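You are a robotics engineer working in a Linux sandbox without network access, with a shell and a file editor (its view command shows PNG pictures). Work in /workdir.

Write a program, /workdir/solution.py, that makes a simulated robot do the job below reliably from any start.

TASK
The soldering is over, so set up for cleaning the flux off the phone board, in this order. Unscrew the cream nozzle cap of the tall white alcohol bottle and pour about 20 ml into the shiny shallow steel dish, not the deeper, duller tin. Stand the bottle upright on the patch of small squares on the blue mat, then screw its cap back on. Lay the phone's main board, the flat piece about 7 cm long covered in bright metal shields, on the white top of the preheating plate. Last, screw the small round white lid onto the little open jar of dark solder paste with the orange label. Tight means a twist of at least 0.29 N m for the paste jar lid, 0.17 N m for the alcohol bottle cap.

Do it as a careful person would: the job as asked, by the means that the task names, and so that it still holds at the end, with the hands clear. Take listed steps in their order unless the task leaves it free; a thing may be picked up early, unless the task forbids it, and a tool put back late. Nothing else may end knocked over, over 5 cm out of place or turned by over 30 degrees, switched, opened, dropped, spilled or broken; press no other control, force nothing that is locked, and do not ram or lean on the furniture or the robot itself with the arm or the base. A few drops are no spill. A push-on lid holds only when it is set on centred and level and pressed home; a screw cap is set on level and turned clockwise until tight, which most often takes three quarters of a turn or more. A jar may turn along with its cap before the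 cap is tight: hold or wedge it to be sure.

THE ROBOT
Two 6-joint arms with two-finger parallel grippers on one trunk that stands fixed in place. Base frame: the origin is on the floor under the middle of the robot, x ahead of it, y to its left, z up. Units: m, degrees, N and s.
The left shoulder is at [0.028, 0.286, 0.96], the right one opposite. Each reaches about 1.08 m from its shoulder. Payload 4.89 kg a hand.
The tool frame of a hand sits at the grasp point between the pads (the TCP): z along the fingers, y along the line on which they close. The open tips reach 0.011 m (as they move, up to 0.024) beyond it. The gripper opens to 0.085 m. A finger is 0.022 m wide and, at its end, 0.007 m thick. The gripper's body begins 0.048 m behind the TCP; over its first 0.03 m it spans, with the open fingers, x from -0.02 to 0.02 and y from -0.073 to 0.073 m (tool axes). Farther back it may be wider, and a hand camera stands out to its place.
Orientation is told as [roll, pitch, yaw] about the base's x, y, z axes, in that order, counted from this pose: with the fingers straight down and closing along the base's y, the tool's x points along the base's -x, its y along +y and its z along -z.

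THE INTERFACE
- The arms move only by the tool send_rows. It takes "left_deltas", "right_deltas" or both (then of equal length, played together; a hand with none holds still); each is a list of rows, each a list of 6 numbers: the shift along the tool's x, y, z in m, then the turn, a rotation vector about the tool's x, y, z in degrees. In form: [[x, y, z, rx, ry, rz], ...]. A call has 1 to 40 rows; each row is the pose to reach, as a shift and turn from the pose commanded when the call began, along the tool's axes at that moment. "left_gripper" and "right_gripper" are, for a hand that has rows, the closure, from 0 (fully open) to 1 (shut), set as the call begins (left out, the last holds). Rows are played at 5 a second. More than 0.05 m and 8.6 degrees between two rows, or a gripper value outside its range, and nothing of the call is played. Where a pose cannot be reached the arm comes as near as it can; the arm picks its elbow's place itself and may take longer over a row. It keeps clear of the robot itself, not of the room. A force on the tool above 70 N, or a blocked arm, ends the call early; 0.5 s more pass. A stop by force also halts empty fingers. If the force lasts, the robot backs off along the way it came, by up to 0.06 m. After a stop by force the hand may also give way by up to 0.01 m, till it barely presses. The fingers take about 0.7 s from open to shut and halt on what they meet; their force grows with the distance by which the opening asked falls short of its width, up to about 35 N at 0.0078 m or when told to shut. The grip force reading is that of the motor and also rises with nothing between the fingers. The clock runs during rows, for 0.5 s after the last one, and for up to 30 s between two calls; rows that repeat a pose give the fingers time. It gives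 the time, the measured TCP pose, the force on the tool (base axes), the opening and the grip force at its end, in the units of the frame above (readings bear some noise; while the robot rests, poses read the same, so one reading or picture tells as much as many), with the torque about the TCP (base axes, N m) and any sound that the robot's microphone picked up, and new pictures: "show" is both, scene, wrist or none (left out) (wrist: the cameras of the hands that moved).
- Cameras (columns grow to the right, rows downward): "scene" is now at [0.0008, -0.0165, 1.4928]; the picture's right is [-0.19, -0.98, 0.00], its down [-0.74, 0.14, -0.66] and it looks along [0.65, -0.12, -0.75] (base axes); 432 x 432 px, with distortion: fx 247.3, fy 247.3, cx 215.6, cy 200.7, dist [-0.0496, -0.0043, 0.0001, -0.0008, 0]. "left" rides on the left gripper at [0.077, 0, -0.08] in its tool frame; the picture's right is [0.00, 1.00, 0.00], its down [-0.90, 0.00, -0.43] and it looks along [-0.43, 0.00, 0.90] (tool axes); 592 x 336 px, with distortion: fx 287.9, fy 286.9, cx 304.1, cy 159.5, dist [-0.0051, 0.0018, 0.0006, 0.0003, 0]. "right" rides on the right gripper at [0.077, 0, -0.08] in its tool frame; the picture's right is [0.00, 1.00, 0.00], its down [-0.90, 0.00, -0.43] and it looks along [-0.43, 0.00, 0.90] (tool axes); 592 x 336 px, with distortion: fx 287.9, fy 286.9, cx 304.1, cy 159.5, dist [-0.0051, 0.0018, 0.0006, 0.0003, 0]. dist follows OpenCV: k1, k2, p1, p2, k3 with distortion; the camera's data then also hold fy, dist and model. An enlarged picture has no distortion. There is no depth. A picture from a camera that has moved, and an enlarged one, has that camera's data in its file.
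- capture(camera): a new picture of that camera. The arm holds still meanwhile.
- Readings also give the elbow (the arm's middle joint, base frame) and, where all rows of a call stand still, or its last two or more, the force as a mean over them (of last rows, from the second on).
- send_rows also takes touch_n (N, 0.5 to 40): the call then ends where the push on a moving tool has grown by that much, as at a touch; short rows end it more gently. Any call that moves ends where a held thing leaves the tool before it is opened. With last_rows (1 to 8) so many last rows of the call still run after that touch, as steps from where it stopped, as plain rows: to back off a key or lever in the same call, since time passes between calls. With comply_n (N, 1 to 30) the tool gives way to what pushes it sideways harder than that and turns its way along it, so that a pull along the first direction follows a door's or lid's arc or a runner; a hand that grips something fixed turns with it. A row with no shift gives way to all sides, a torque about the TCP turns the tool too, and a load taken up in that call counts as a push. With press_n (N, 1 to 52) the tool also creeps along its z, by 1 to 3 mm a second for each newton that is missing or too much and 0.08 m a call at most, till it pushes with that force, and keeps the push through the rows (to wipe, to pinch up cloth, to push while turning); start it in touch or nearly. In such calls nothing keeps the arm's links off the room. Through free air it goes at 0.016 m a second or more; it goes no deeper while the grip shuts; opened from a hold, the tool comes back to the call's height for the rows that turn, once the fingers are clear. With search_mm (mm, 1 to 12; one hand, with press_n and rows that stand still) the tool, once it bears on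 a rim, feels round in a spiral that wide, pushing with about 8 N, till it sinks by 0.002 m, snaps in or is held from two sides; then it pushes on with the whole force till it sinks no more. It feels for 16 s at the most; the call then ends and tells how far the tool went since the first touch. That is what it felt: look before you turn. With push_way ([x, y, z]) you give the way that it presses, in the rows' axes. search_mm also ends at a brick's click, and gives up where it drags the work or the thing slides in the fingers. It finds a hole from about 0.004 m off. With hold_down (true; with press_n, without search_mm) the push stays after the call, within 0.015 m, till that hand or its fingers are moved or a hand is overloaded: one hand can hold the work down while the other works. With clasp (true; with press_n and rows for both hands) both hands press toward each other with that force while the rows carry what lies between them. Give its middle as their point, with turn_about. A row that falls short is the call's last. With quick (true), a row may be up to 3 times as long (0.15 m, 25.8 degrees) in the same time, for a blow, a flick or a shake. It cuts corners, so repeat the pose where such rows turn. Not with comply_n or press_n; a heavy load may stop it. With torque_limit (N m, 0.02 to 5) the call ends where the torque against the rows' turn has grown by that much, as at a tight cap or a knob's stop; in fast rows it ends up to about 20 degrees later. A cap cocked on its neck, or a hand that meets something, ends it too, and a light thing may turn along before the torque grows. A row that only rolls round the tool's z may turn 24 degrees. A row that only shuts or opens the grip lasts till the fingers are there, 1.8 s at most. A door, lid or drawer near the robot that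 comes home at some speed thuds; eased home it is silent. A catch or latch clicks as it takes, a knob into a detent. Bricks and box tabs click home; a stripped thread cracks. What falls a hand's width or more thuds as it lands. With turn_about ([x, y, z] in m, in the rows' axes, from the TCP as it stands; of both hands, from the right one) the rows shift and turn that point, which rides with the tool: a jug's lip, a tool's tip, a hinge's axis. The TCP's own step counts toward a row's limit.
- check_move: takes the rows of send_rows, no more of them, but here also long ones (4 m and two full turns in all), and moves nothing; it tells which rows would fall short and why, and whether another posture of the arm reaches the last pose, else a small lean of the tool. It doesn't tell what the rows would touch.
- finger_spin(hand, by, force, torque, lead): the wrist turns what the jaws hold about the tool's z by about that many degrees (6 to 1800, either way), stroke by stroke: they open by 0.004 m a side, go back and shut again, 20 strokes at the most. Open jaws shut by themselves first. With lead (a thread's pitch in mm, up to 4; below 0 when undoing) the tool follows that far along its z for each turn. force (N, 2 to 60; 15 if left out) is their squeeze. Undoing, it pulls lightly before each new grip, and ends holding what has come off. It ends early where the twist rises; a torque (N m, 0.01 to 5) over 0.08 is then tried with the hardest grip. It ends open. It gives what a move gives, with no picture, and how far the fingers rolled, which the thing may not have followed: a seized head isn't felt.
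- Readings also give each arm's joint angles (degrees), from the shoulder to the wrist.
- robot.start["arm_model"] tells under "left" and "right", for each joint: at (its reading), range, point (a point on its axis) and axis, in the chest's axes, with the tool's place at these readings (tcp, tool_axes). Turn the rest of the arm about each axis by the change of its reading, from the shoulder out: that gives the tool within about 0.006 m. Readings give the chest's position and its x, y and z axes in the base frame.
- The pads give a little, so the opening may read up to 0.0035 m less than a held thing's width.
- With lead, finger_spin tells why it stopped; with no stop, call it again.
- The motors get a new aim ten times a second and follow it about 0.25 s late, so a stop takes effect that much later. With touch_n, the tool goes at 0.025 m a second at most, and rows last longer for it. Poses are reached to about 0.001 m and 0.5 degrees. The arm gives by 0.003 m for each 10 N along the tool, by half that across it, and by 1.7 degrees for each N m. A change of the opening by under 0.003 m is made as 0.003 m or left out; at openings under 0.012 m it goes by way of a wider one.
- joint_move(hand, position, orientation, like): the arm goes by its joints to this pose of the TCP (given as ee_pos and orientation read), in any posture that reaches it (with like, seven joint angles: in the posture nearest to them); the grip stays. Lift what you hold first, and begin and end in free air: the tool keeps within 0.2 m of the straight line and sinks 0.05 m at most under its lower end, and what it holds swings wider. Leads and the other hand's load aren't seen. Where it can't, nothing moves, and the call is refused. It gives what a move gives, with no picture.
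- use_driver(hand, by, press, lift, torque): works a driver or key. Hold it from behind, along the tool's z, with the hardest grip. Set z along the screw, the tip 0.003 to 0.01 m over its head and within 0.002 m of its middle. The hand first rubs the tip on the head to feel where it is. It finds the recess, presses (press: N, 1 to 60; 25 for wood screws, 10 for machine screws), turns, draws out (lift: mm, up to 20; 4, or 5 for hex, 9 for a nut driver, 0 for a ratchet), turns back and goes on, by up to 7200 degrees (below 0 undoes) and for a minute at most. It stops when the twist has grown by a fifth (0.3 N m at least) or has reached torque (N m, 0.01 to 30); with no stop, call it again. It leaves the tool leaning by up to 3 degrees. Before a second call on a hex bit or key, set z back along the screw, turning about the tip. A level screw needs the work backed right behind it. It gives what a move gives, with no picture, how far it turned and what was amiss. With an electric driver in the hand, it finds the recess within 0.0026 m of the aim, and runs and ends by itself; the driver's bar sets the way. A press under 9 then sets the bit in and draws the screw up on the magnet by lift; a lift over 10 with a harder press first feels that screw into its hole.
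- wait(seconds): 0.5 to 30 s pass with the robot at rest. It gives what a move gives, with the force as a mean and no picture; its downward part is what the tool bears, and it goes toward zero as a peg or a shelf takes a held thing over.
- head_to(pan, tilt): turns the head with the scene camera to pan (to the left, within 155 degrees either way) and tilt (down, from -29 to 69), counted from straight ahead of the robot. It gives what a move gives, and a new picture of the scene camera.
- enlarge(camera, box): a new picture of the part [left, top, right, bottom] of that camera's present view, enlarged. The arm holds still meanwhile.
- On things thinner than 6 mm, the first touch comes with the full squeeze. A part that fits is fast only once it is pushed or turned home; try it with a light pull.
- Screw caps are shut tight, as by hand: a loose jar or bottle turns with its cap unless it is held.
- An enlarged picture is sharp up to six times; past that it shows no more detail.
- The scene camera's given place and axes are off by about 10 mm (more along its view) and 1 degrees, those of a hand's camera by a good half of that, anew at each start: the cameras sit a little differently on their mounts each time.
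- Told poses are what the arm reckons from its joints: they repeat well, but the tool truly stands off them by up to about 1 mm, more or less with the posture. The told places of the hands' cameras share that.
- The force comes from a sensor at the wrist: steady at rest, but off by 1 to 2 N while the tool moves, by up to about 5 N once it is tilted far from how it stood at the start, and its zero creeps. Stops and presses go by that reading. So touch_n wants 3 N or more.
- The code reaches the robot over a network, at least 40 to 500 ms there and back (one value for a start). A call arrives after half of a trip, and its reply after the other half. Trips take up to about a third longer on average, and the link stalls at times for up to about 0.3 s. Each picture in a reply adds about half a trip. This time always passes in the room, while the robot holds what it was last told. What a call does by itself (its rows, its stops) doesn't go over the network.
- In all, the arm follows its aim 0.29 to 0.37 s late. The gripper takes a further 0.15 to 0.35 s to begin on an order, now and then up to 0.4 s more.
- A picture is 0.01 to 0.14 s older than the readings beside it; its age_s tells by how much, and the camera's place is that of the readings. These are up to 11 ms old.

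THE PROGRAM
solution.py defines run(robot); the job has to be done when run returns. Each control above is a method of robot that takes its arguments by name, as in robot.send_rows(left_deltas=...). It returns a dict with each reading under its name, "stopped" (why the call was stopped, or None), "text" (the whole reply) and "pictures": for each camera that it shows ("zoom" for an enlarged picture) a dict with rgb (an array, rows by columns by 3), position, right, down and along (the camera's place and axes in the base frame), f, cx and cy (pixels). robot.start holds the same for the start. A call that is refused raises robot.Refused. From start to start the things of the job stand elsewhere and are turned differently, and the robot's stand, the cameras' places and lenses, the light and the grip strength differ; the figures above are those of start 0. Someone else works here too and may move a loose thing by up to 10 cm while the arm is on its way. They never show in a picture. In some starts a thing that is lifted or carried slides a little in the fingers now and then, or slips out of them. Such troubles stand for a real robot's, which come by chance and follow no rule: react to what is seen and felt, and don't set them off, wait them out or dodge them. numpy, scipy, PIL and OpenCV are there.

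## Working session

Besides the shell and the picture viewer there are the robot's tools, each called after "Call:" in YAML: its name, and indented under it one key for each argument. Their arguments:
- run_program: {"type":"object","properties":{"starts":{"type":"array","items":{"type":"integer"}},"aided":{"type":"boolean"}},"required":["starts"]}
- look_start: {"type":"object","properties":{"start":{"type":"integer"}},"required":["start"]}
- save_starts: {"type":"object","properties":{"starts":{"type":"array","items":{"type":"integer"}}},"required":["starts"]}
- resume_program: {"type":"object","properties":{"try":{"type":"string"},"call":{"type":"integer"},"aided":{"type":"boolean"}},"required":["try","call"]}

Start 0 reads:
t: 0.0
left_ee_pos: [0.5873, 0.1585, 1.0471]
left_orientation: [0.0, 0.0, 0.0]
left_force: [0.0, 0.0, 0.0]
left_torque: [0.0, 0.0, 0.0]
left_grip_width: 0.0852
left_finger_force: 0.1
left_joint angles: [13.2, 12.3, 0.0, 90.4, 102.7, 90.0, 13.2]
left_elbow: [0.1472, 0.3932, 1.3749]
right_ee_pos: [0.6257, -0.4123, 1.0135]
right_orientation: [0.0, 0.0, 0.0]
right_force: [0.0, 0.0, 0.0]
right_torque: [0.0, 0.0, 0.0]
right_grip_width: 0.0852
right_finger_force: 0.0
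right_joint angles: [-12.9, 10.5, 0.0, 97.7, 108.2, 90.0, -12.9]
right_elbow: [0.1371, -0.4299, 1.3779]
chest position: [0.0001, -0.0, 0.96]
chest axes: [[1.0, 0.0, 0.0], [0.0, 1.0, 0.0], [0.0, 0.0, 1.0]]
head pan, tilt: [-10.8, 48.5]
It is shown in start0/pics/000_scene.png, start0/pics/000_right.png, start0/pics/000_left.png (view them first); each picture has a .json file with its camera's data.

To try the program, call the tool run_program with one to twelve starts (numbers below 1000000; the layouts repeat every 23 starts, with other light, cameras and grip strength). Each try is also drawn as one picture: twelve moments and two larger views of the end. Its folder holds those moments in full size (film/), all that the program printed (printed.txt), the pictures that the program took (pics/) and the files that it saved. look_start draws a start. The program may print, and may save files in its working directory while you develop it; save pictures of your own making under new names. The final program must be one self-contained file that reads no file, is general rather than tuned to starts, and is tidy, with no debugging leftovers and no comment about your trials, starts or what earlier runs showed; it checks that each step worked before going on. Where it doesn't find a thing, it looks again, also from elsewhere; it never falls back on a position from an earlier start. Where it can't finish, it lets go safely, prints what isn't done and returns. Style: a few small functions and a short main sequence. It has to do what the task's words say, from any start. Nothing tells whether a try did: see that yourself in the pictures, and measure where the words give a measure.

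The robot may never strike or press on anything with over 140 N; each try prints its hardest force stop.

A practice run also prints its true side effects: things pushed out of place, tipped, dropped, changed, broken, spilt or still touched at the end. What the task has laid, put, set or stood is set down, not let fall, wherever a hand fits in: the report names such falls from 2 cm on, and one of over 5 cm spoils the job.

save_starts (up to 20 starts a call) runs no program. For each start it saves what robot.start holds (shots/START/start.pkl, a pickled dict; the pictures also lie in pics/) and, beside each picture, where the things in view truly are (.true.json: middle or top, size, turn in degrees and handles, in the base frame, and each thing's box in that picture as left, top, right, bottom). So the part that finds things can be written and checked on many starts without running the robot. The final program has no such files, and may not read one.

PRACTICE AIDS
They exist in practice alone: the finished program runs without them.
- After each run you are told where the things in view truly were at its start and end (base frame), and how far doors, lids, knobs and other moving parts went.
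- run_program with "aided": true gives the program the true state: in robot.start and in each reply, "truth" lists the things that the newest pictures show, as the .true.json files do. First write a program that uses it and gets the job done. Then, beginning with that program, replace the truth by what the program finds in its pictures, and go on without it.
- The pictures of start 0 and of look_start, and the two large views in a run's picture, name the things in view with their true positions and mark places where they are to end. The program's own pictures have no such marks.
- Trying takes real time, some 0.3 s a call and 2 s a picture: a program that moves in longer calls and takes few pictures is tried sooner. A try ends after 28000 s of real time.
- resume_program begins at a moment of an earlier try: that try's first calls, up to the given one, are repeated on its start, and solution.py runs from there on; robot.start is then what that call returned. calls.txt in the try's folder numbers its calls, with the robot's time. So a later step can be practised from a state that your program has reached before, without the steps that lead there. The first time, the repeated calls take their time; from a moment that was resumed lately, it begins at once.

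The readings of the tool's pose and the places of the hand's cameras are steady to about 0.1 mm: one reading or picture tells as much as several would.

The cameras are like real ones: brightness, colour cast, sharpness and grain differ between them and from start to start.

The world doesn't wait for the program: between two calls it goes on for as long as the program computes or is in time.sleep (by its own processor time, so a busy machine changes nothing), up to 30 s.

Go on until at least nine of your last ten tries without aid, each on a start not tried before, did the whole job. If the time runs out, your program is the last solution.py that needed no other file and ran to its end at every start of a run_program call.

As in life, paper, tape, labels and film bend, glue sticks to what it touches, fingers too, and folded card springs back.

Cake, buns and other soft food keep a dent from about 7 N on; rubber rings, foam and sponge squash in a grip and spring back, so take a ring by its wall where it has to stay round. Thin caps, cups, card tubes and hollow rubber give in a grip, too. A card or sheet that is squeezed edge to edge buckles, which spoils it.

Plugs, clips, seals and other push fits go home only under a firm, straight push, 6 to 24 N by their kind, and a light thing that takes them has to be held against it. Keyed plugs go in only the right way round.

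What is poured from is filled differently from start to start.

```bash
cd /workdir && ls -laR . | head -50 && cat start0/pics/*.json && nproc && free -g && python3 -V
```

```text
.:
total 16
drwxr-xr-x  4 agent agent 4096 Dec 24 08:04 .
drwxr-xr-x 22 root  root  4096 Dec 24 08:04 ..
drwxr-xr-x  2 agent agent 4096 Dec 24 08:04 pics
drwxr-xr-x  3 agent agent 4096 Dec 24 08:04 start0

./pics:
total 8
drwxr-xr-x 2 agent agent 4096 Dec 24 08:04 .
drwxr-xr-x 4 agent agent 4096 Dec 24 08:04 ..

./start0:
total 12
drwxr-xr-x 3 agent agent 4096 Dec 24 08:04 .
drwxr-xr-x 4 agent agent 4096 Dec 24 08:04 ..
drwxr-xr-x 2 agent agent 4096 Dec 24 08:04 pics

./start0/pics:
total 812
drwxr-xr-x 2 agent agent   4096 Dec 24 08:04 .
drwxr-xr-x 3 agent agent   4096 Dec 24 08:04 ..
-rw-r--r-- 1 agent agent    272 Jan  1  1970 000_left.json
-rw-r--r-- 1 agent agent 298363 Jan  1  1970 000_left.png
-rw-r--r-- 1 agent agent    273 Jan  1  1970 000_right.json
-rw-r--r-- 1 agent agent 257831 Jan  1  1970 000_right.png
-rw-r--r-- 1 agent agent    278 Jan  1  1970 000_scene.json
-rw-r--r-- 1 agent agent 253112 Jan  1  1970 000_scene.png
{"position": [0.5114, 0.158, 1.1286], "right": [-0.0017, 1.0, 0.0011], "down": [0.9016, 0.0011, 0.4324], "along": [0.4324, 0.0018, -0.9016], "f": 287.9, "cx": 304.1, "cy": 159.5, "fy": 286.9, "dist": [-0.0051, 0.0018, 0.0006, 0.0003, 0], "model": "radial", "age_s": 0.034}{"position": [0.5484, -0.4127, 1.094], "right": [-0.0019, 1.0, 0.0009], "down": [0.9017, 0.0012, 0.4323], "along": [0.4323, 0.0016, -0.9017], "f": 287.9, "cx": 304.1, "cy": 159.5, "fy": 286.9, "dist": [-0.0051, 0.0018, 0.0006, 0.0003, 0], "model": "radial", "age_s": 0.047}{"position": [0.0008, -0.0165, 1.4928], "right": [-0.1869, -0.9824, 0.0], "down": [-0.7362, 0.14, -0.6621], "along": [0.6505, -0.1237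, -0.7494], "f": 247.3, "cx": 215.6, "cy": 200.7, "fy": 247.3, "dist": [-0.0496, -0.0043, 0.0001, -0.0008, 0], "model": "radial", "age_s": 0.024}2
               total        used        free      shared  buff/cache   available
Mem:               3           0           3           0           0           3
Swap:              0           0           0
Python 3.13.15
```

View /workdir/start0/pics/000_scene.png

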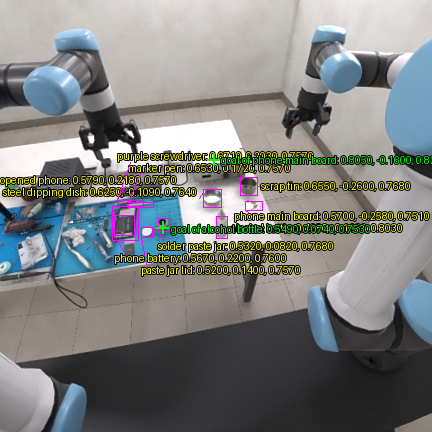

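View /workdir/start0/pics/000_left.png

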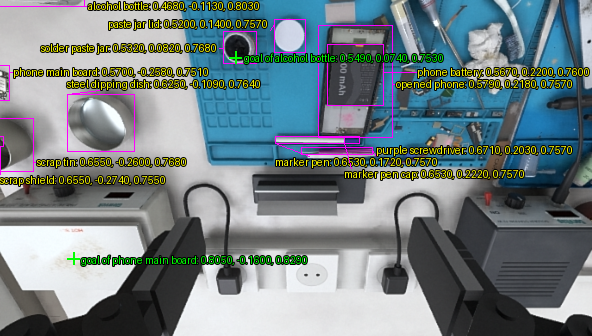

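View /workdir/start0/pics/000_right.png

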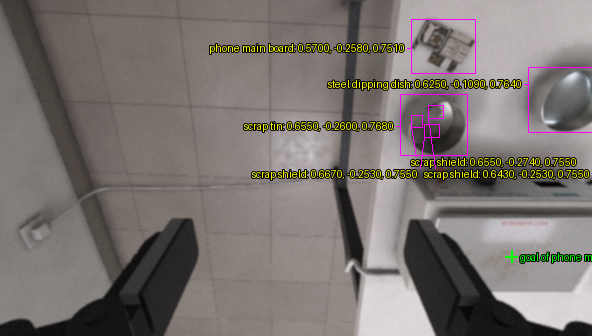

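Call:
save_starts:
  starts: [0,1,2,3,4,5,6,7,8,9,10,11,12,13,14,15,16,17,18,19]

```text
shots/0: start.pkl, pics/000_scene.true.json, pics/000_right.true.json, pics/000_left.true.json
shots/1: start.pkl, pics/000_scene.true.json, pics/000_right.true.json, pics/000_left.true.json
shots/2: start.pkl, pics/000_scene.true.json, pics/000_right.true.json, pics/000_left.true.json
shots/3: start.pkl, pics/000_scene.true.json, pics/000_right.true.json, pics/000_left.true.json
shots/4: start.pkl, pics/000_scene.true.json, pics/000_right.true.json, pics/000_left.true.json
shots/5: start.pkl, pics/000_scene.true.json, pics/000_right.true.json, pics/000_left.true.json
shots/6: start.pkl, pics/000_scene.true.json, pics/000_right.true.json, pics/000_left.true.json
shots/7: start.pkl, pics/000_scene.true.json, pics/000_right.true.json, pics/000_left.true.json
shots/8: start.pkl, pics/000_scene.true.json, pics/000_right.true.json, pics/000_left.true.json
shots/9: start.pkl, pics/000_scene.true.json, pics/000_right.true.json, pics/000_left.true.json
shots/10: start.pkl, pics/000_scene.true.json, pics/000_right.true.json, pics/000_left.true.json
shots/11: start.pkl, pics/000_scene.true.json, pics/000_right.true.json, pics/000_left.true.json
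shots/12: start.pkl, pics/000_scene.true.json, pics/000_right.true.json, pics/000_left.true.json
shots/13: start.pkl, pics/000_scene.true.json, pics/000_right.true.json, pics/000_left.true.json
shots/14: start.pkl, pics/000_scene.true.json, pics/000_right.true.json, pics/000_left.true.json
shots/15: start.pkl, pics/000_scene.true.json, pics/000_right.true.json, pics/000_left.true.json
shots/16: start.pkl, pics/000_scene.true.json, pics/000_right.true.json, pics/000_left.true.json
shots/17: start.pkl, pics/000_scene.true.json, pics/000_right.true.json, pics/000_left.true.json
shots/18: start.pkl, pics/000_scene.true.json, pics/000_right.true.json, pics/000_left.true.json
shots/19: start.pkl, pics/000_scene.true.json, pics/000_right.true.json, pics/000_left.true.json
```

Call:
save_starts:
  starts: [20,21,22]

```text
shots/20: start.pkl, pics/000_scene.true.json, pics/000_right.true.json, pics/000_left.true.json
shots/21: start.pkl, pics/000_scene.true.json, pics/000_right.true.json, pics/000_left.true.json
shots/22: start.pkl, pics/000_scene.true.json, pics/000_right.true.json, pics/000_left.true.json
```

```bash
cd /workdir && ls -R shots/0 && cat shots/0/pics/000_scene.true.json && echo && python3 -c "
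import pickle
s=pickle.load(open('shots/0/start.pkl','rb'))
for k,v in s.items():
    if k=='pictures':
        for c,p in v.items():
            print(c,{a:(b if a!='rgb' else b.shape) for a,b in p.items()})
    else: print(k,v)
"; pip list 2>/dev/null
```

```text
shots/0:
pics
start.pkl

shots/0/pics:
000_left.json
000_left.png
000_left.true.json
000_right.json
000_right.png
000_right.true.json
000_scene.json
000_scene.png
000_scene.true.json
{"time_s": 0.0, "things": [{"name": "alcohol bottle", "centre": [0.468, -0.113, 0.803], "size": [0.039, 0.039, 0.106], "yaw": 81.0, "tilt": 0, "foot_top_z": [0.75, 0.856], "box": [216, 216, 227, 238]}, {"name": "steel dipping dish", "centre": [0.625, -0.109, 0.764], "size": [0.072, 0.07, 0.028], "yaw": -157.0, "tilt": 0, "foot_top_z": [0.75, 0.778], "box": [203, 189, 221, 207]}, {"name": "mat screw grid", "top": [0.549, 0.074, 0.753], "size": [0.09, 0.17], "yaw": -90.0}, {"name": "phone main board", "centre": [0.57, -0.258, 0.751], "size": [0.04, 0.062, 0.003], "yaw": -22.0, "tilt": 0, "foot_top_z": [0.75, 0.753], "box": [245, 201, 262, 210]}, {"name": "preheating plate top", "top": [0.805, -0.16, 0.829], "size": [0.196, 0.116], "yaw": -90.0}, {"name": "solder paste jar", "centre": [0.532, 0.082, 0.768], "size": [0.034, 0.034, 0.031], "yaw": -82.0, "tilt": 0, "foot_top_z": [0.753, 0.784], "box": [158, 218, 169, 231]}, {"name": "scrap shield", "centre": [0.655, -0.274, 0.755], "size": [0.015, 0.011, 0.002], "yaw": 0.0, "tilt": 0, "foot_top_z": [0.754, 0.756]}, {"name": "scrap tin", "centre": [0.655, -0.26, 0.768], "size": [0.064, 0.064, 0.036], "yaw": -90.0, "tilt": 0, "foot_top_z": [0.75, 0.786], "box": [240, 177, 257, 195]}, {"name": "phone battery", "centre": [0.567, 0.22, 0.76], "size": [0.063, 0.074, 0.004], "yaw": -91.0, "tilt":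 0, "foot_top_z": [0.757, 0.762], "box": [114, 215, 134, 235]}, {"name": "opened phone", "centre": [0.579, 0.218, 0.757], "size": [0.083, 0.138, 0.008], "yaw": -91.0, "tilt": 0, "foot_top_z": [0.753, 0.762], "box": [112, 206, 138, 240]}, {"name": "paste jar lid", "centre": [0.52, 0.14, 0.757], "size": [0.036, 0.035, 0.008], "yaw": -90.0, "tilt": 0, "foot_top_z": [0.753, 0.76], "box": [141, 227, 152, 237]}, {"name": "marker pen", "centre": [0.653, 0.172, 0.757], "size": [0.008, 0.008, 0.109], "yaw": -1.0, "tilt": 90, "foot_top_z": [0.753, 0.762], "box": [128, 202, 153, 207]}, {"name": "scrap shield", "centre": [0.643, -0.253, 0.755], "size": [0.015, 0.011, 0.002], "yaw": -120.0, "tilt": 0, "foot_top_z": [0.754, 0.756]}, {"name": "marker pen cap", "centre": [0.653, 0.222, 0.757], "size": [0.009, 0.009, 0.02], "yaw": -1.0, "tilt": 90, "foot_top_z": [0.753, 0.762]}, {"name": "scrap shield", "centre": [0.667, -0.253, 0.755], "size": [0.015, 0.011, 0.002], "yaw": 120.0, "tilt": 0, "foot_top_z": [0.754, 0.756]}, {"name": "purple screwdriver", "centre": [0.671, 0.203, 0.757], "size": [0.007, 0.007, 0.1], "yaw": 2.0, "tilt": 90, "foot_top_z": [0.752, 0.761], "box": [117, 200, 143, 206]}]}
stopped None
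text t: 0.0
left_ee_pos: [0.5873, 0.1585, 1.0471]
left_orientation: [0.0, 0.0, 0.0]
left_force: [0.0, 0.0, 0.0]
left_torque: [0.0, 0.0, 0.0]
left_grip_width: 0.0852
left_finger_force: 0.1
left_joint angles: [13.2, 12.3, 0.0, 90.4, 102.7, 90.0, 13.2]
left_elbow: [0.1472, 0.3932, 1.3749]
right_ee_pos: [0.6257, -0.4123, 1.0135]
right_orientation: [0.0, 0.0, 0.0]
right_force: [0.0, 0.0, 0.0]
right_torque: [0.0, 0.0, 0.0]
right_grip_width: 0.0852
right_finger_force: 0.0
right_joint angles: [-12.9, 10.5, 0.0, 97.7, 108.2, 90.0, -12.9]
right_elbow: [0.1371, -0.4299, 1.3779]
chest position: [0.0001, -0.0, 0.96]
chest axes: [[1.0, 0.0, 0.0], [0.0, 1.0, 0.0], [0.0, 0.0, 1.0]]
head pan, tilt: [-10.8, 48.5]
t 0.0
left_ee_pos [0.5873, 0.1585, 1.0471]
left_orientation [0.0, 0.0, 0.0]
left_force [0.0, 0.0, 0.0]
left_torque [0.0, 0.0, 0.0]
left_grip_width 0.0852
left_finger_force 0.1
left_joint angles [13.2, 12.3, 0.0, 90.4, 102.7, 90.0, 13.2]
left_elbow [0.1472, 0.3932, 1.3749]
right_ee_pos [0.6257, -0.4123, 1.0135]
right_orientation [0.0, 0.0, 0.0]
right_force [0.0, 0.0, 0.0]
right_torque [0.0, 0.0, 0.0]
right_grip_width 0.0852
right_finger_force 0.0
right_joint angles [-12.9, 10.5, 0.0, 97.7, 108.2, 90.0, -12.9]
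right_elbow [0.1371, -0.4299, 1.3779]
chest position [0.0001, -0.0, 0.96]
chest axes [[1.0, 0.0, 0.0], [0.0, 1.0, 0.0], [0.0, 0.0, 1.0]]
head pan, tilt [-10.8, 48.5]
scene {'position': array([ 8.0000e-04, -1.6500e-02,  1.4928e+00]), 'right': array([-0.1869, -0.9824,  0.    ]), 'down': array([-0.7362,  0.14  , -0.6621]), 'along': array([ 0.6505, -0.1237, -0.7494]), 'f': 247.3, 'cx': 215.6, 'cy': 200.7, 'fy': 247.3, 'dist': array([-0.0496, -0.0043,  0.0001, -0.0008,  0.    ]), 'model': 'radial', 'age_s': 0.024, 'rgb': (432, 432, 3)}
right {'position': array([ 0.5484, -0.4127,  1.094 ]), 'right': array([-1.9e-03,  1.0e+00,  9.0e-04]), 'down': array([0.9017, 0.0012, 0.4323]), 'along': array([ 0.4323,  0.0016, -0.9017]), 'f': 287.9, 'cx': 304.1, 'cy': 159.5, 'fy': 286.9, 'dist': array([-0.0051,  0.0018,  0.0006,  0.0003,  0.    ]), 'model': 'radial', 'age_s': 0.047, 'rgb': (336, 592, 3)}
left {'position': array([0.5114, 0.158 , 1.1286]), 'right': array([-0.0017,  1.    ,  0.0011]), 'down': array([0.9016, 0.0011, 0.4324]), 'along': array([ 0.4324,  0.0018, -0.9016]), 'f': 287.9, 'cx': 304.1, 'cy': 159.5, 'fy': 286.9, 'dist': array([-0.0051,  0.0018,  0.0006,  0.0003,  0.    ]), 'model': 'radial', 'age_s': 0.034, 'rgb': (336, 592, 3)}
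arm_model {'left': {'at': [13.2, 12.3, 0.0, 90.38, 102.69, 89.97, 13.22], 'range': [[-170.0, 170.0], [-95.0, 112.0], [0.0, 0.0], [2.0, 164.0], [-66.0, 273.0], [-170.0, 170.0], [-175.0, 175.0]], 'point': [[0.06, 0.42, 0.0], [0.0285, 0.2856, 0.0], [0.0285, 0.2856, 0.0], [0.1466, 0.3925, 0.4152], [0.5189, 0.3052, 0.3292], [0.4899, 0.1815, 0.3292], [0.5873, 0.1587, 0.2292]], 'axis': [[0.0, 0.0, -1.0], [0.2283, 0.9736, 0.0], [0.0, 0.0, 0.0], [0.2283, 0.9736, 0.0], [-0.2283, -0.9736, 0.0], [0.9736, -0.2283, 0.0003], [-0.0002, 0.0005, 1.0]], 'slides': [False, False, False, False, False, False, False], 'tcp': [0.5873, 0.1586, 0.0872], 'tool_axes': [[-1.0, -0.0004, -0.0002], [-0.0004, 1.0, -0.0005], [0.0002, -0.0005, -1.0]]}, 'right': {'at': [-12.89, 10.49, 0.0, 97.7, 108.2, 90.04, -12.92], 'range': [[-170.0, 170.0], [-95.0, 112.0], [0.0, 0.0], [2.0, 164.0], [-66.0, 273.0], [-170.0, 170.0], [-175.0, 175.0]], 'point': [[0.06, -0.42, 0.0], [0.0908, -0.2855, 0.0], [0.0908, -0.2855, 0.0], [0.137, -0.4304, 0.4179], [0.5, -0.5135, 0.2956], [0.5283, -0.3897, 0.2956], [0.6258, -0.4121, 0.1956]], 'axis': [[0.0, 0.0, 1.0], [0.2231, 0.9748, 0.0], [0.0, 0.0, 0.0], [0.2231, 0.9748, 0.0], [-0.2231, -0.9748, 0.0], [-0.9748, 0.2231, -0.0003], [0.0001, -0.0007, -1.0]], 'slides': [False, False, False, False, False, False, False], 'tcp': [0.6259, -0.4122, 0.0536], 'tool_axes': [[-1.0, -0.0005, -0.0001], [-0.0005, 1.0, -0.0007], [0.0001, -0.0007, -1.0]]}}
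```

```bash
cd /workdir && mkdir -p dev && cat > dev/truth.py <<'E'
import json,glob,pickle
def truth(s):
    T={}
    for f in glob.glob(f'/workdir/shots/{s}/pics/*.true.json'):
        for t in json.load(open(f))['things']:
            T[t['name']]=t
    return T
def start(s): return pickle.load(open(f'/workdir/shots/{s}/start.pkl','rb'))
E
cd dev; python3 -c "
from truth import *
names=set()
for s in range(23): names|=set(truth(s))
print(names)
for n in ['alcohol bottle','steel dipping dish','scrap tin','mat screw grid','phone main board','preheating plate top','solder paste jar','paste jar lid','opened phone','marker pen']:
    print(n)
    for s in range(23):
        t=truth(s).get(n)
        print('  ',s,t and (t.get('centre',t.get('top')),t['size'],t['yaw'],t.get('tilt'),t.get('foot_top_z')))
for s in range(23):
    r=start(s); print(s,r['left_ee_pos'],r['right_ee_pos'],r['left_orientation'],r['right_orientation'],r['chest position'],r['head pan, tilt'],r['pictures']['scene']['position'],r['pictures']['scene']['f'],r['pictures']['left']['f'],r['pictures']['right']['f'])
"
```

```text
{'stencil case', 'iron temperature dial', 'earpiece speaker', 'marker pen cap', 'preheating plate switch', 'marker pen', 'preheating plate', 'connector bracket', 'flex cable', 'proximity sensor', 'flux syringe', 'preheating plate top', 'soldering station cord', 'tweezers arm', 'flux syringe cap', 'soldering station switch', 'charging board', 'solder mask vial cap', 'scrap tin', 'purple screwdriver', 'alcohol bottle cap', 'steel dipping dish', 'grey screwdriver', 'iron stand', 'plate temperature dial', 'solder mask vial', 'opened phone', 'soldering station plug', 'solder paste jar', 'plastic pry pick', 'alcohol bottle', 'coin motor', 'phone main board', 'phone battery', 'boot lead',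 'mat screw grid', 'scrap shield', 'paste jar lid', 'shield plate', 'tweezers', 'vibration motor'}
alcohol bottle
   0 ([0.468, -0.113, 0.803], [0.039, 0.039, 0.106], 81.0, 0, [0.75, 0.856])
   1 ([0.499, -0.096, 0.803], [0.039, 0.039, 0.106], 145.0, 0, [0.75, 0.856])
   2 ([0.453, -0.032, 0.803], [0.039, 0.039, 0.106], 75.0, 0, [0.75, 0.856])
   3 ([0.635, -0.011, 0.803], [0.039, 0.039, 0.106], 0.0, 0, [0.75, 0.856])
   4 ([0.618, -0.045, 0.803], [0.039, 0.039, 0.106], -49.0, 0, [0.75, 0.856])
   5 ([0.433, -0.089, 0.803], [0.039, 0.039, 0.106], -21.0, 0, [0.75, 0.856])
   6 ([0.53, 0.085, 0.803], [0.039, 0.039, 0.106], 5.0, 0, [0.75, 0.856])
   7 ([0.427, 0.012, 0.803], [0.039, 0.039, 0.106], 141.0, 0, [0.75, 0.856])
   8 ([0.465, -0.048, 0.803], [0.039, 0.039, 0.106], 159.0, 0, [0.75, 0.856])
   9 ([0.538, 0.07, 0.803], [0.039, 0.039, 0.106], -177.0, 0, [0.75, 0.856])
   10 ([0.38, -0.072, 0.803], [0.039, 0.039, 0.106], 25.0, 0, [0.75, 0.856])
   11 ([0.498, -0.178, 0.803], [0.039, 0.039, 0.106], 121.0, 0, [0.75, 0.856])
   12 ([0.45, -0.066, 0.803], [0.039, 0.039, 0.106], -95.0, 0, [0.75, 0.856])
   13 ([0.527, -0.062, 0.803], [0.039, 0.039, 0.106], -173.0, 0, [0.75, 0.856])
   14 ([0.382, -0.08, 0.803], [0.039, 0.039, 0.106], 175.0, 0, [0.75, 0.856])
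   15 ([0.578, -0.015, 0.803], [0.039, 0.039, 0.106], -161.0, 0, [0.75, 0.856])
   16 ([0.54, 0.014, 0.803], [0.039, 0.039, 0.106], -165.0, 0, [0.75, 0.856])
   17 ([0.42, -0.054, 0.803], [0.039, 0.039, 0.106], -41.0, 0, [0.75, 0.856])
   18 ([0.405, -0.159, 0.803], [0.039, 0.039, 0.106], -44.0, 0, [0.75, 0.856])
   19 ([0.406, 0.025, 0.803], [0.039, 0.039, 0.106], 50.0, 0, [0.75, 0.856])
   20 ([0.495, 0.069, 0.803], [0.039, 0.039, 0.106], -172.0, 0, [0.75, 0.856])
   21 ([0.519, -0.133, 0.803], [0.039, 0.039, 0.106], -39.0, 0, [0.75, 0.856])
   22 ([0.461, -0.159, 0.803], [0.039, 0.039, 0.106], 68.0, 0, [0.75, 0.856])
steel dipping dish
   0 ([0.625, -0.109, 0.764], [0.072, 0.07, 0.028], -157.0, 0, [0.75, 0.778])
   1 ([0.618, -0.066, 0.764], [0.072, 0.07, 0.028], 57.0, 0, [0.75, 0.778])
   2 ([0.646, -0.078, 0.764], [0.072, 0.07, 0.028], 130.0, 0, [0.75, 0.778])
   3 ([0.629, 0.08, 0.764], [0.072, 0.07, 0.028], -127.0, 0, [0.75, 0.778])
   4 ([0.518, -0.038, 0.764], [0.072, 0.07, 0.028], -166.0, 0, [0.75, 0.778])
   5 ([0.611, -0.041, 0.764], [0.072, 0.07, 0.028], -105.0, 0, [0.75, 0.778])
   6 ([0.639, 0.078, 0.764], [0.072, 0.07, 0.028], -107.0, 0, [0.75, 0.778])
   7 ([0.589, -0.084, 0.764], [0.072, 0.07, 0.028], -170.0, 0, [0.75, 0.778])
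   8 ([0.548, -0.143, 0.764], [0.072, 0.07, 0.028], -130.0, 0, [0.75, 0.778])
   9 ([0.565, -0.062, 0.764], [0.072, 0.07, 0.028], 170.0, 0, [0.75, 0.778])
   10 ([0.563, -0.102, 0.764], [0.072, 0.07, 0.028], -120.0, 0, [0.75, 0.778])
   11 ([0.66, -0.07, 0.764], [0.072, 0.07, 0.028], 79.0, 0, [0.75, 0.778])
   12 ([0.624, -0.066, 0.764], [0.072, 0.07, 0.028], -134.0, 0, [0.75, 0.778])
   13 ([0.693, -0.05, 0.764], [0.072, 0.07, 0.028], -1.0, 0, [0.75, 0.778])
   14 ([0.499, -0.215, 0.764], [0.072, 0.07, 0.028], 19.0, 0, [0.75, 0.778])
   15 ([0.663, -0.046, 0.764], [0.072, 0.07, 0.028], 110.0, 0, [0.75, 0.778])
   16 ([0.62, 0.029, 0.764], [0.072, 0.07, 0.028], 76.0, 0, [0.75, 0.778])
   17 ([0.614, -0.037, 0.764], [0.072, 0.07, 0.028], 88.0, 0, [0.75, 0.778])
   18 ([0.568, -0.058, 0.764], [0.072, 0.07, 0.028], 68.0, 0, [0.75, 0.778])
   19 ([0.613, 0.021, 0.764], [0.072, 0.07, 0.028], 136.0, 0, [0.75, 0.778])
   20 ([0.617, 0.03, 0.764], [0.072, 0.07, 0.028], -141.0, 0, [0.75, 0.778])
   21 ([0.68, 0.01, 0.764], [0.072, 0.07, 0.028], -10.0, 0, [0.75, 0.778])
   22 ([0.641, 0.016, 0.764], [0.072, 0.07, 0.028], -156.0, 0, [0.75, 0.778])
scrap tin
   0 ([0.655, -0.26, 0.768], [0.064, 0.064, 0.036], -90.0, 0, [0.75, 0.786])
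   1 None
   2 ([0.655, -0.21, 0.768], [0.064, 0.064, 0.036], -90.0, 0, [0.75, 0.786])
   3 None
   4 None
   5 ([0.655, -0.21, 0.768], [0.064, 0.064, 0.036], -90.0, 0, [0.75, 0.786])
   6 None
   7 ([0.605, -0.21, 0.768], [0.064, 0.064, 0.036], -90.0, 0, [0.75, 0.786])
   8 ([0.655, -0.16, 0.768], [0.064, 0.064, 0.036], -90.0, 0, [0.75, 0.786])
   9 ([0.655, -0.16, 0.768], [0.064, 0.064, 0.036], -90.0, 0, [0.75, 0.786])
   10 ([0.605, -0.26, 0.768], [0.064, 0.064, 0.036], -90.0, 0, [0.75, 0.786])
   11 None
   12 ([0.655, -0.26, 0.768], [0.064, 0.064, 0.036], -90.0, 0, [0.75, 0.786])
   13 None
   14 ([0.605, -0.21, 0.768], [0.064, 0.064, 0.036], -90.0, 0, [0.75, 0.786])
   15 ([0.655, -0.16, 0.768], [0.064, 0.064, 0.036], -90.0, 0, [0.75, 0.786])
   16 None
   17 None
   18 ([0.605, -0.21, 0.768], [0.064, 0.064, 0.036], -90.0, 0, [0.75, 0.786])
   19 ([0.605, -0.21, 0.768], [0.064, 0.064, 0.036], -90.0, 0, [0.75, 0.786])
   20 None
   21 None
   22 ([0.655, -0.21, 0.768], [0.064, 0.064, 0.036], -90.0, 0, [0.75, 0.786])
mat screw grid
   0 ([0.549, 0.074, 0.753], [0.09, 0.17], -90.0, None, None)
   1 ([0.549, 0.124, 0.753], [0.09, 0.17], -90.0, None, None)
   2 ([0.549, 0.124, 0.753], [0.09, 0.17], -90.0, None, None)
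   3 ([0.549, 0.174, 0.753], [0.09, 0.17], -90.0, None, None)
   4 ([0.599, 0.124, 0.753], [0.09, 0.17], -90.0, None, None)
   5 ([0.549, 0.124, 0.753], [0.09, 0.17], -90.0, None, None)
   6 ([0.549, 0.174, 0.753], [0.09, 0.17], -90.0, None, None)
   7 ([0.499, 0.124, 0.753], [0.09, 0.17], -90.0, None, None)
   8 ([0.549, 0.174, 0.753], [0.09, 0.17], -90.0, None, None)
   9 ([0.549, 0.174, 0.753], [0.09, 0.17], -90.0, None, None)
   10 ([0.499, 0.074, 0.753], [0.09, 0.17], -90.0, None, None)
   11 ([0.549, 0.124, 0.753], [0.09, 0.17], -90.0, None, None)
   12 ([0.549, 0.074, 0.753], [0.09, 0.17], -90.0, None, None)
   13 ([0.599, 0.174, 0.753], [0.09, 0.17], -90.0, None, None)
   14 ([0.499, 0.124, 0.753], [0.09, 0.17], -90.0, None, None)
   15 ([0.549, 0.174, 0.753], [0.09, 0.17], -90.0, None, None)
   16 ([0.549, 0.174, 0.753], [0.09, 0.17], -90.0, None, None)
   17 ([0.499, 0.124, 0.753], [0.09, 0.17], -90.0, None, None)
   18 ([0.499, 0.124, 0.753], [0.09, 0.17], -90.0, None, None)
   19 ([0.499, 0.124, 0.753], [0.09, 0.17], -90.0, None, None)
   20 ([0.549, 0.174, 0.753], [0.09, 0.17], -90.0, None, None)
   21 ([0.599, 0.174, 0.753], [0.09, 0.17], -90.0, None, None)
   22 ([0.549, 0.124, 0.753], [0.09, 0.17], -90.0, None, None)
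phone main board
   0 ([0.57, -0.258, 0.751], [0.04, 0.062, 0.003], -22.0, 0, [0.75, 0.753])
   1 ([0.548, -0.175, 0.751], [0.04, 0.062, 0.003], -141.0, 0, [0.75, 0.753])
   2 ([0.575, 0.013, 0.751], [0.04, 0.062, 0.003], 175.0, 0, [0.75, 0.753])
   3 ([0.475, -0.062, 0.751], [0.04, 0.062, 0.003], 124.0, 0, [0.75, 0.753])
   4 ([0.607, -0.112, 0.751], [0.04, 0.062, 0.003], -17.0, 0, [0.75, 0.753])
   5 ([0.489, -0.151, 0.751], [0.04, 0.062, 0.003], -43.0, 0, [0.75, 0.753])
   6 ([0.589, -0.022, 0.751], [0.04, 0.062, 0.003], 110.0, 0, [0.75, 0.753])
   7 ([0.515, -0.165, 0.751], [0.04, 0.062, 0.003], 127.0, 0, [0.75, 0.753])
   8 ([0.426, -0.119, 0.751], [0.04, 0.062, 0.003], 132.0, 0, [0.75, 0.753])
   9 ([0.47, -0.06, 0.751], [0.04, 0.062, 0.003], -44.0, 0, [0.75, 0.753])
   10 ([0.514, -0.246, 0.751], [0.04, 0.062, 0.003], -146.0, 0, [0.75, 0.753])
   11 ([0.572, -0.192, 0.751], [0.04, 0.062, 0.003], 62.0, 0, [0.75, 0.753])
   12 ([0.514, -0.24, 0.751], [0.04, 0.062, 0.003], 38.0, 0, [0.75, 0.753])
   13 ([0.53, 0.013, 0.751], [0.04, 0.062, 0.003], -113.0, 0, [0.75, 0.753])
   14 ([0.491, -0.118, 0.751], [0.04, 0.062, 0.003], -42.0, 0, [0.75, 0.753])
   15 ([0.435, 0.076, 0.751], [0.04, 0.062, 0.003], -170.0, 0, [0.75, 0.753])
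   16 ([0.45, 0.062, 0.751], [0.04, 0.062, 0.003], 61.0, 0, [0.75, 0.753])
   17 ([0.45, -0.13, 0.751], [0.04, 0.062, 0.003], 49.0, 0, [0.75, 0.753])
   18 ([0.476, -0.023, 0.751], [0.04, 0.062, 0.003], 20.0, 0, [0.75, 0.753])
   19 ([0.485, -0.114, 0.751], [0.04, 0.062, 0.003], 39.0, 0, [0.75, 0.753])
   20 ([0.5, -0.143, 0.751], [0.04, 0.062, 0.003], -58.0, 0, [0.75, 0.753])
   21 ([0.585, -0.137, 0.751], [0.04, 0.062, 0.003], 166.0, 0, [0.75, 0.753])
   22 ([0.452, -0.003, 0.751], [0.04, 0.062, 0.003], -152.0, 0, [0.75, 0.753])
preheating plate top
   0 ([0.805, -0.16, 0.829], [0.196, 0.116], -90.0, None, None)
   1 ([0.805, -0.11, 0.829], [0.196, 0.116], -90.0, None, None)
   2 ([0.805, -0.11, 0.829], [0.196, 0.116], -90.0, None, None)
   3 ([0.805, -0.06, 0.829], [0.196, 0.116], -90.0, None, None)
   4 ([0.855, -0.11, 0.829], [0.196, 0.116], -90.0, None, None)
   5 ([0.805, -0.11, 0.829], [0.196, 0.116], -90.0, None, None)
   6 ([0.805, -0.06, 0.829], [0.196, 0.116], -90.0, None, None)
   7 ([0.755, -0.11, 0.829], [0.196, 0.116], -90.0, None, None)
   8 ([0.805, -0.06, 0.829], [0.196, 0.116], -90.0, None, None)
   9 ([0.805, -0.06, 0.829], [0.196, 0.116], -90.0, None, None)
   10 ([0.755, -0.16, 0.829], [0.196, 0.116], -90.0, None, None)
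   11 ([0.805, -0.11, 0.829], [0.196, 0.116], -90.0, None, None)
   12 ([0.805, -0.16, 0.829], [0.196, 0.116], -90.0, None, None)
   13 ([0.855, -0.06, 0.829], [0.196, 0.116], -90.0, None, None)
   14 ([0.755, -0.11, 0.829], [0.196, 0.116], -90.0, None, None)
   15 ([0.805, -0.06, 0.829], [0.196, 0.116], -90.0, None, None)
   16 ([0.805, -0.06, 0.829], [0.196, 0.116], -90.0, None, None)
   17 ([0.755, -0.11, 0.829], [0.196, 0.116], -90.0, None, None)
   18 ([0.755, -0.11, 0.829], [0.196, 0.116], -90.0, None, None)
   19 ([0.755, -0.11, 0.829], [0.196, 0.116], -90.0, None, None)
   20 ([0.805, -0.06, 0.829], [0.196, 0.116], -90.0, None, None)
   21 ([0.855, -0.06, 0.829], [0.196, 0.116], -90.0, None, None)
   22 ([0.805, -0.11, 0.829], [0.196, 0.116], -90.0, None, None)
solder paste jar
   0 ([0.532, 0.082, 0.768], [0.034, 0.034, 0.031], -82.0, 0, [0.753, 0.784])
   1 ([0.427, 0.158, 0.769], [0.034, 0.034, 0.031], 32.0, 3, [0.753, 0.786])
   2 ([0.459, 0.108, 0.768], [0.034, 0.034, 0.031], 164.0, 0, [0.753, 0.784])
   3 ([0.425, 0.165, 0.769], [0.034, 0.034, 0.031], 52.0, 3, [0.753, 0.786])
   4 ([0.662, 0.127, 0.768], [0.034, 0.034, 0.031], 52.0, 0, [0.753, 0.784])
   5 ([0.592, 0.14, 0.768], [0.034, 0.034, 0.031], 8.0, 0, [0.753, 0.784])
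   6 ([0.537, 0.187, 0.768], [0.034, 0.034, 0.031], -155.0, 0, [0.753, 0.784])
   7 ([0.439, 0.128, 0.768], [0.034, 0.034, 0.031], -176.0, 0, [0.753, 0.784])
   8 ([0.44, 0.156, 0.768], [0.034, 0.034, 0.031], 5.0, 0, [0.753, 0.784])
   9 ([0.455, 0.146, 0.768], [0.034, 0.034, 0.031], 55.0, 0, [0.753, 0.784])
   10 ([0.55, 0.094, 0.768], [0.034, 0.034, 0.031], -33.0, 0, [0.753, 0.784])
   11 ([0.426, 0.127, 0.769], [0.034, 0.034, 0.031], 35.0, 3, [0.753, 0.786])
   12 ([0.583, 0.093, 0.768], [0.034, 0.034, 0.031], 163.0, 0, [0.753, 0.784])
   13 ([0.588, 0.149, 0.768], [0.034, 0.034, 0.031], -17.0, 0, [0.753, 0.784])
   14 ([0.555, 0.186, 0.768], [0.034, 0.034, 0.031], 95.0, 0, [0.753, 0.784])
   15 ([0.542, 0.167, 0.768], [0.034, 0.034, 0.031], 31.0, 0, [0.753, 0.784])
   16 ([0.593, 0.179, 0.768], [0.034, 0.034, 0.031], -56.0, 0, [0.753, 0.784])
   17 ([0.576, 0.109, 0.768], [0.034, 0.034, 0.031], 141.0, 0, [0.753, 0.784])
   18 ([0.543, 0.184, 0.768], [0.034, 0.034, 0.031], -131.0, 0, [0.753, 0.784])
   19 ([0.502, 0.135, 0.768], [0.034, 0.034, 0.031], 137.0, 0, [0.753, 0.784])
   20 ([0.436, 0.146, 0.768], [0.034, 0.034, 0.031], -5.0, 0, [0.753, 0.784])
   21 ([0.654, 0.229, 0.768], [0.034, 0.034, 0.031], -141.0, 0, [0.753, 0.784])
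   22 ([0.617, 0.123, 0.768], [0.034, 0.034, 0.031], -82.0, 0, [0.753, 0.784])
paste jar lid
   0 ([0.52, 0.14, 0.757], [0.036, 0.035, 0.008], -90.0, 0, [0.753, 0.76])
   1 ([0.52, 0.19, 0.757], [0.036, 0.035, 0.008], -90.0, 0, [0.753, 0.76])
   2 None
   3 None
   4 ([0.57, 0.19, 0.757], [0.036, 0.035, 0.008], -90.0, 0, [0.753, 0.76])
   5 ([0.52, 0.19, 0.757], [0.036, 0.035, 0.008], -90.0, 0, [0.753, 0.76])
   6 ([0.52, 0.24, 0.757], [0.036, 0.035, 0.008], -90.0, 0, [0.753, 0.76])
   7 ([0.47, 0.19, 0.757], [0.036, 0.035, 0.008], -90.0, 0, [0.753, 0.76])
   8 ([0.52, 0.24, 0.757], [0.036, 0.035, 0.008], -90.0, 0, [0.753, 0.76])
   9 ([0.52, 0.24, 0.757], [0.036, 0.035, 0.008], -90.0, 0, [0.753, 0.76])
   10 ([0.47, 0.14, 0.757], [0.036, 0.035, 0.008], -90.0, 0, [0.753, 0.76])
   11 ([0.52, 0.19, 0.757], [0.036, 0.035, 0.008], -90.0, 0, [0.753, 0.76])
   12 None
   13 None
   14 None
   15 None
   16 None
   17 None
   18 ([0.47, 0.19, 0.757], [0.036, 0.035, 0.008], -90.0, 0, [0.753, 0.76])
   19 ([0.47, 0.19, 0.757], [0.036, 0.035, 0.008], -90.0, 0, [0.753, 0.76])
   20 ([0.52, 0.24, 0.757], [0.036, 0.035, 0.008], -90.0, 0, [0.753, 0.76])
   21 ([0.57, 0.24, 0.757], [0.036, 0.035, 0.008], -90.0, 0, [0.753, 0.76])
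   22 ([0.52, 0.19, 0.757], [0.036, 0.035, 0.008], -90.0, 0, [0.753, 0.76])
opened phone
   0 ([0.579, 0.218, 0.757], [0.083, 0.138, 0.008], -91.0, 0, [0.753, 0.762])
   1 ([0.579, 0.268, 0.757], [0.083, 0.138, 0.008], -91.0, 0, [0.753, 0.762])
   2 None
   3 ([0.579, 0.318, 0.757], [0.083, 0.138, 0.008], -91.0, 0, [0.753, 0.762])
   4 ([0.629, 0.268, 0.757], [0.083, 0.138, 0.008], -91.0, 0, [0.753, 0.762])
   5 ([0.579, 0.268, 0.757], [0.083, 0.138, 0.008], -91.0, 0, [0.753, 0.762])
   6 ([0.579, 0.318, 0.757], [0.083, 0.138, 0.008], -91.0, 0, [0.753, 0.762])
   7 ([0.529, 0.268, 0.757], [0.083, 0.138, 0.008], -91.0, 0, [0.753, 0.762])
   8 ([0.579, 0.318, 0.757], [0.083, 0.138, 0.008], -91.0, 0, [0.753, 0.762])
   9 ([0.579, 0.318, 0.757], [0.083, 0.138, 0.008], -91.0, 0, [0.753, 0.762])
   10 None
   11 ([0.579, 0.268, 0.757], [0.083, 0.138, 0.008], -91.0, 0, [0.753, 0.762])
   12 ([0.579, 0.218, 0.757], [0.083, 0.138, 0.008], -91.0, 0, [0.753, 0.762])
   13 ([0.629, 0.318, 0.757], [0.083, 0.138, 0.008], -91.0, 0, [0.753, 0.762])
   14 None
   15 None
   16 ([0.579, 0.318, 0.757], [0.083, 0.138, 0.008], -91.0, 0, [0.753, 0.762])
   17 None
   18 ([0.529, 0.268, 0.757], [0.083, 0.138, 0.008], -91.0, 0, [0.753, 0.762])
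   19 ([0.529, 0.268, 0.757], [0.083, 0.138, 0.008], -91.0, 0, [0.753, 0.762])
   20 ([0.579, 0.318, 0.757], [0.083, 0.138, 0.008], -91.0, 0, [0.753, 0.762])
   21 ([0.629, 0.318, 0.757], [0.083, 0.138, 0.008], -91.0, 0, [0.753, 0.762])
   22 None
marker pen
   0 ([0.653, 0.172, 0.757], [0.008, 0.008, 0.109], -1.0, 90, [0.753, 0.762])
   1 ([0.653, 0.222, 0.757], [0.008, 0.008, 0.109], -1.0, 90, [0.753, 0.762])
   2 None
   3 None
   4 ([0.703, 0.222, 0.757], [0.008, 0.008, 0.109], -1.0, 90, [0.753, 0.762])
   5 None
   6 ([0.653, 0.272, 0.757], [0.008, 0.008, 0.109], -1.0, 90, [0.753, 0.762])
   7 ([0.603, 0.222, 0.757], [0.008, 0.008, 0.109], -1.0, 90, [0.753, 0.762])
   8 ([0.653, 0.272, 0.757], [0.008, 0.008, 0.109], -1.0, 90, [0.753, 0.762])
   9 ([0.653, 0.272, 0.757], [0.008, 0.008, 0.109], -1.0, 90, [0.753, 0.762])
   10 ([0.603, 0.172, 0.757], [0.008, 0.008, 0.109], -1.0, 90, [0.753, 0.762])
   11 ([0.653, 0.222, 0.757], [0.008, 0.008, 0.109], -1.0, 90, [0.753, 0.762])
   12 None
   13 ([0.703, 0.272, 0.757], [0.008, 0.008, 0.109], -1.0, 90, [0.753, 0.762])
   14 None
   15 ([0.653, 0.272, 0.757], [0.008, 0.008, 0.109], -1.0, 90, [0.753, 0.762])
   16 None
   17 None
   18 ([0.603, 0.222, 0.757], [0.008, 0.008, 0.109], -1.0, 90, [0.753, 0.762])
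   19 None
   20 None
   21 None
   22 None
0 [0.5873, 0.1585, 1.0471] [0.6257, -0.4123, 1.0135] [0.0, 0.0, 0.0] [0.0, 0.0, 0.0] [0.0001, -0.0, 0.96] [-10.8, 48.5] [ 8.0000e-04 -1.6500e-02  1.4928e+00] 247.3 287.9 287.9
1 [0.6059, 0.2378, 1.1131] [0.5094, -0.234, 1.1107] [0.1, 0.0, -0.1] [0.0, 0.0, -0.1] [-0.0, 0.0001, 0.9599] [-7.9, 50.0] [-0.     -0.012   1.4906] 231.8 287.9 287.9
2 [0.5267, 0.2959, 1.0989] [0.6441, -0.2095, 1.0151] [0.0, 0.0, 0.0] [-0.1, 0.0, 0.0] [0.0001, 0.0, 0.96] [8.1, 44.2] [0.0059 0.013  1.4997] 255.5 287.9 287.9
3 [0.5856, 0.346, 1.0107] [0.5311, -0.1791, 1.0548] [0.1, 0.0, 0.0] [0.0, 0.0, -0.1] [-0.0001, 0.0, 0.9598] [10.7, 47.4] [0.002  0.0165 1.4945] 236.5 287.9 287.9
4 [0.6222, 0.2369, 1.1131] [0.648, -0.3252, 1.1128] [-0.1, 0.0, 0.0] [0.0, 0.0, 0.0] [-0.0001, -0.0002, 0.9599] [-4.4, 51.4] [-1.2000e-03 -6.6000e-03  1.4885e+00] 237.3 287.9 287.9
5 [0.5214, 0.2075, 1.0559] [0.6604, -0.2274, 1.0783] [0.0, 0.0, 0.0] [0.0, -0.1, -0.1] [-0.0001, 0.0, 0.9599] [-8.2, 52.6] [-0.0032 -0.012   1.4867] 252.9 287.9 287.9
6 [0.5408, 0.2756, 1.0223] [0.5404, -0.1479, 1.1088] [-0.1, 0.0, -0.1] [0.1, -0.1, -0.1] [0.0001, -0.0, 0.96] [10.7, 52.8] [-0.0029  0.0157  1.485 ] 263.3 287.9 287.9
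7 [0.5378, 0.1573, 1.114] [0.5212, -0.2065, 1.1159] [0.0, 0.0, 0.0] [0.1, 0.0, -0.1] [-0.0001, 0.0002, 0.96] [-7.0, 43.0] [ 0.0072 -0.0114  1.5016] 264.3 287.9 287.9
8 [0.5601, 0.214, 1.0822] [0.6411, -0.2356, 1.0826] [0.0, -0.1, -0.1] [0.0, 0.0, -0.1] [0.0002, 0.0001, 0.9599] [-4.3, 44.6] [ 0.0061 -0.0069  1.4991] 258.8 287.9 287.9
9 [0.5937, 0.2707, 1.1124] [0.5564, -0.2219, 1.0734] [0.0, 0.0, 0.0] [0.0, 0.0, 0.0] [-0.0, -0.0001, 0.9602] [-6.5, 52.4] [-0.0026 -0.0095  1.4871] 229.8 287.9 287.9
10 [0.5436, 0.1389, 1.0845] [0.623, -0.318, 1.0405] [0.0, 0.0, 0.1] [0.0, 0.1, 0.0] [-0.0001, 0.0002, 0.96] [-0.5, 48.1] [ 2.7000e-03 -8.0000e-04  1.4934e+00] 253.4 287.9 287.9
11 [0.5366, 0.1622, 1.0475] [0.5386, -0.3211, 1.0711] [0.0, 0.0, 0.0] [0.0, 0.0, 0.0] [-0.0001, -0.0, 0.9602] [-5.4, 46.4] [ 0.0041 -0.0085  1.4961] 224.0 287.9 287.9
12 [0.6089, 0.2109, 1.0924] [0.623, -0.2692, 1.0607] [-0.1, 0.0, 0.0] [0.0, 0.0, 0.0] [0.0001, 0.0, 0.9601] [-10.9, 45.2] [ 0.0041 -0.0173  1.498 ] 262.5 287.9 287.9
13 [0.6916, 0.2713, 1.0394] [0.5233, -0.1992, 1.1064] [0.0, -0.1, -0.1] [0.1, 0.0, 0.0] [-0.0001, -0.0001, 0.9599] [3.1, 48.7] [0.002  0.0048 1.4926] 223.1 287.9 287.9
14 [0.6231, 0.2685, 1.0811] [0.5366, -0.2952, 1.0168] [0.0, 0.0, 0.0] [0.0, 0.2, 0.0] [-0.0001, -0.0001, 0.9599] [8.5, 45.0] [0.005  0.0136 1.4984] 230.3 287.9 287.9
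15 [0.6265, 0.2722, 1.1099] [0.6039, -0.1427, 1.0271] [0.0, 0.0, 0.0] [0.0, 0.0, 0.0] [-0.0001, -0.0, 0.9601] [14.2, 56.3] [-0.0093  0.0194  1.4814] 232.7 287.9 287.9
16 [0.6167, 0.352, 1.0106] [0.5233, -0.2001, 1.0779] [0.0, 0.0, 0.0] [0.1, 0.0, 0.0] [-0.0, -0.0, 0.96] [-1.3, 42.6] [ 0.0083 -0.0021  1.5023] 237.2 287.9 287.9
17 [0.684, 0.3594, 1.0117] [0.5286, -0.1866, 1.049] [0.0, 0.0, 0.0] [0.0, 0.0, -0.1] [0.0, 0.0001, 0.9601] [-2.3, 51.6] [-1.2000e-03 -3.4000e-03  1.4882e+00] 264.6 287.9 287.9
18 [0.5441, 0.1362, 1.0597] [0.6087, -0.3168, 1.0495] [0.0, -0.1, 0.1] [0.0, 0.0, 0.0] [0.0, -0.0, 0.9599] [0.1, 46.0] [5.1000e-03 1.0000e-04 1.4968e+00] 258.4 287.9 287.9
19 [0.5249, 0.1967, 1.0715] [0.6457, -0.3132, 1.0208] [0.0, 0.0, 0.0] [0.0, 0.0, 0.0] [-0.0001, -0.0002, 0.9601] [-0.4, 44.6] [ 6.400e-03 -7.000e-04  1.499e+00] 228.9 287.9 287.9
20 [0.5126, 0.3165, 1.0223] [0.5364, -0.1633, 1.0615] [0.0, 0.0, 0.0] [0.0, 0.0, 0.0] [0.0, 0.0, 0.9598] [0.8, 47.1] [3.800e-03 1.200e-03 1.495e+00] 226.9 287.9 287.9
21 [0.5361, 0.2918, 1.0161] [0.525, -0.1947, 1.0961] [0.0, 0.0, 0.0] [0.2, 0.0, 0.0] [0.0001, -0.0, 0.9601] [5.5, 45.1] [0.0054 0.0087 1.4982] 265.7 287.9 287.9
22 [0.5775, 0.1936, 1.1119] [0.6142, -0.2499, 1.0408] [0.0, 0.0, 0.0] [0.1, 0.0, -0.2] [0.0001, -0.0001, 0.9599] [10.7, 45.3] [0.0042 0.017  1.498 ] 245.9 287.9 287.9
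```

```bash
cd /workdir/dev && python3 -c "
from PIL import Image
W=Image.new('RGB',(4*480,4*330))
for i in range(16):
    im=Image.open(f'../shots/{i}/pics/000_scene.png').crop((60,120,300,285)).resize((480,330),Image.LANCZOS)
    W.paste(im,((i%4)*480,(i//4)*330))
W.save('m.png')
W=Image.new('RGB',(3*592,4*336))
for i in range(6):
  for j,c in enumerate(['right','left']):
    k=2*i+j
    im=Image.open(f'../shots/{i}/pics/000_{c}.png')
    W.paste(im,((k%3)*592,(k//3)*336))
W.save('m2.png')
"; python3 -c "import cv2,scipy,numpy;print(cv2.__version__,scipy.__version__,numpy.__version__)"; python3 -c "import matplotlib"
```

```text
4.12.0 1.16.1 2.3.5Traceback (most recent call last):
  File "<string>", line 1, in <module>
    import matplotlib
ModuleNotFoundError: No module named 'matplotlib'
```

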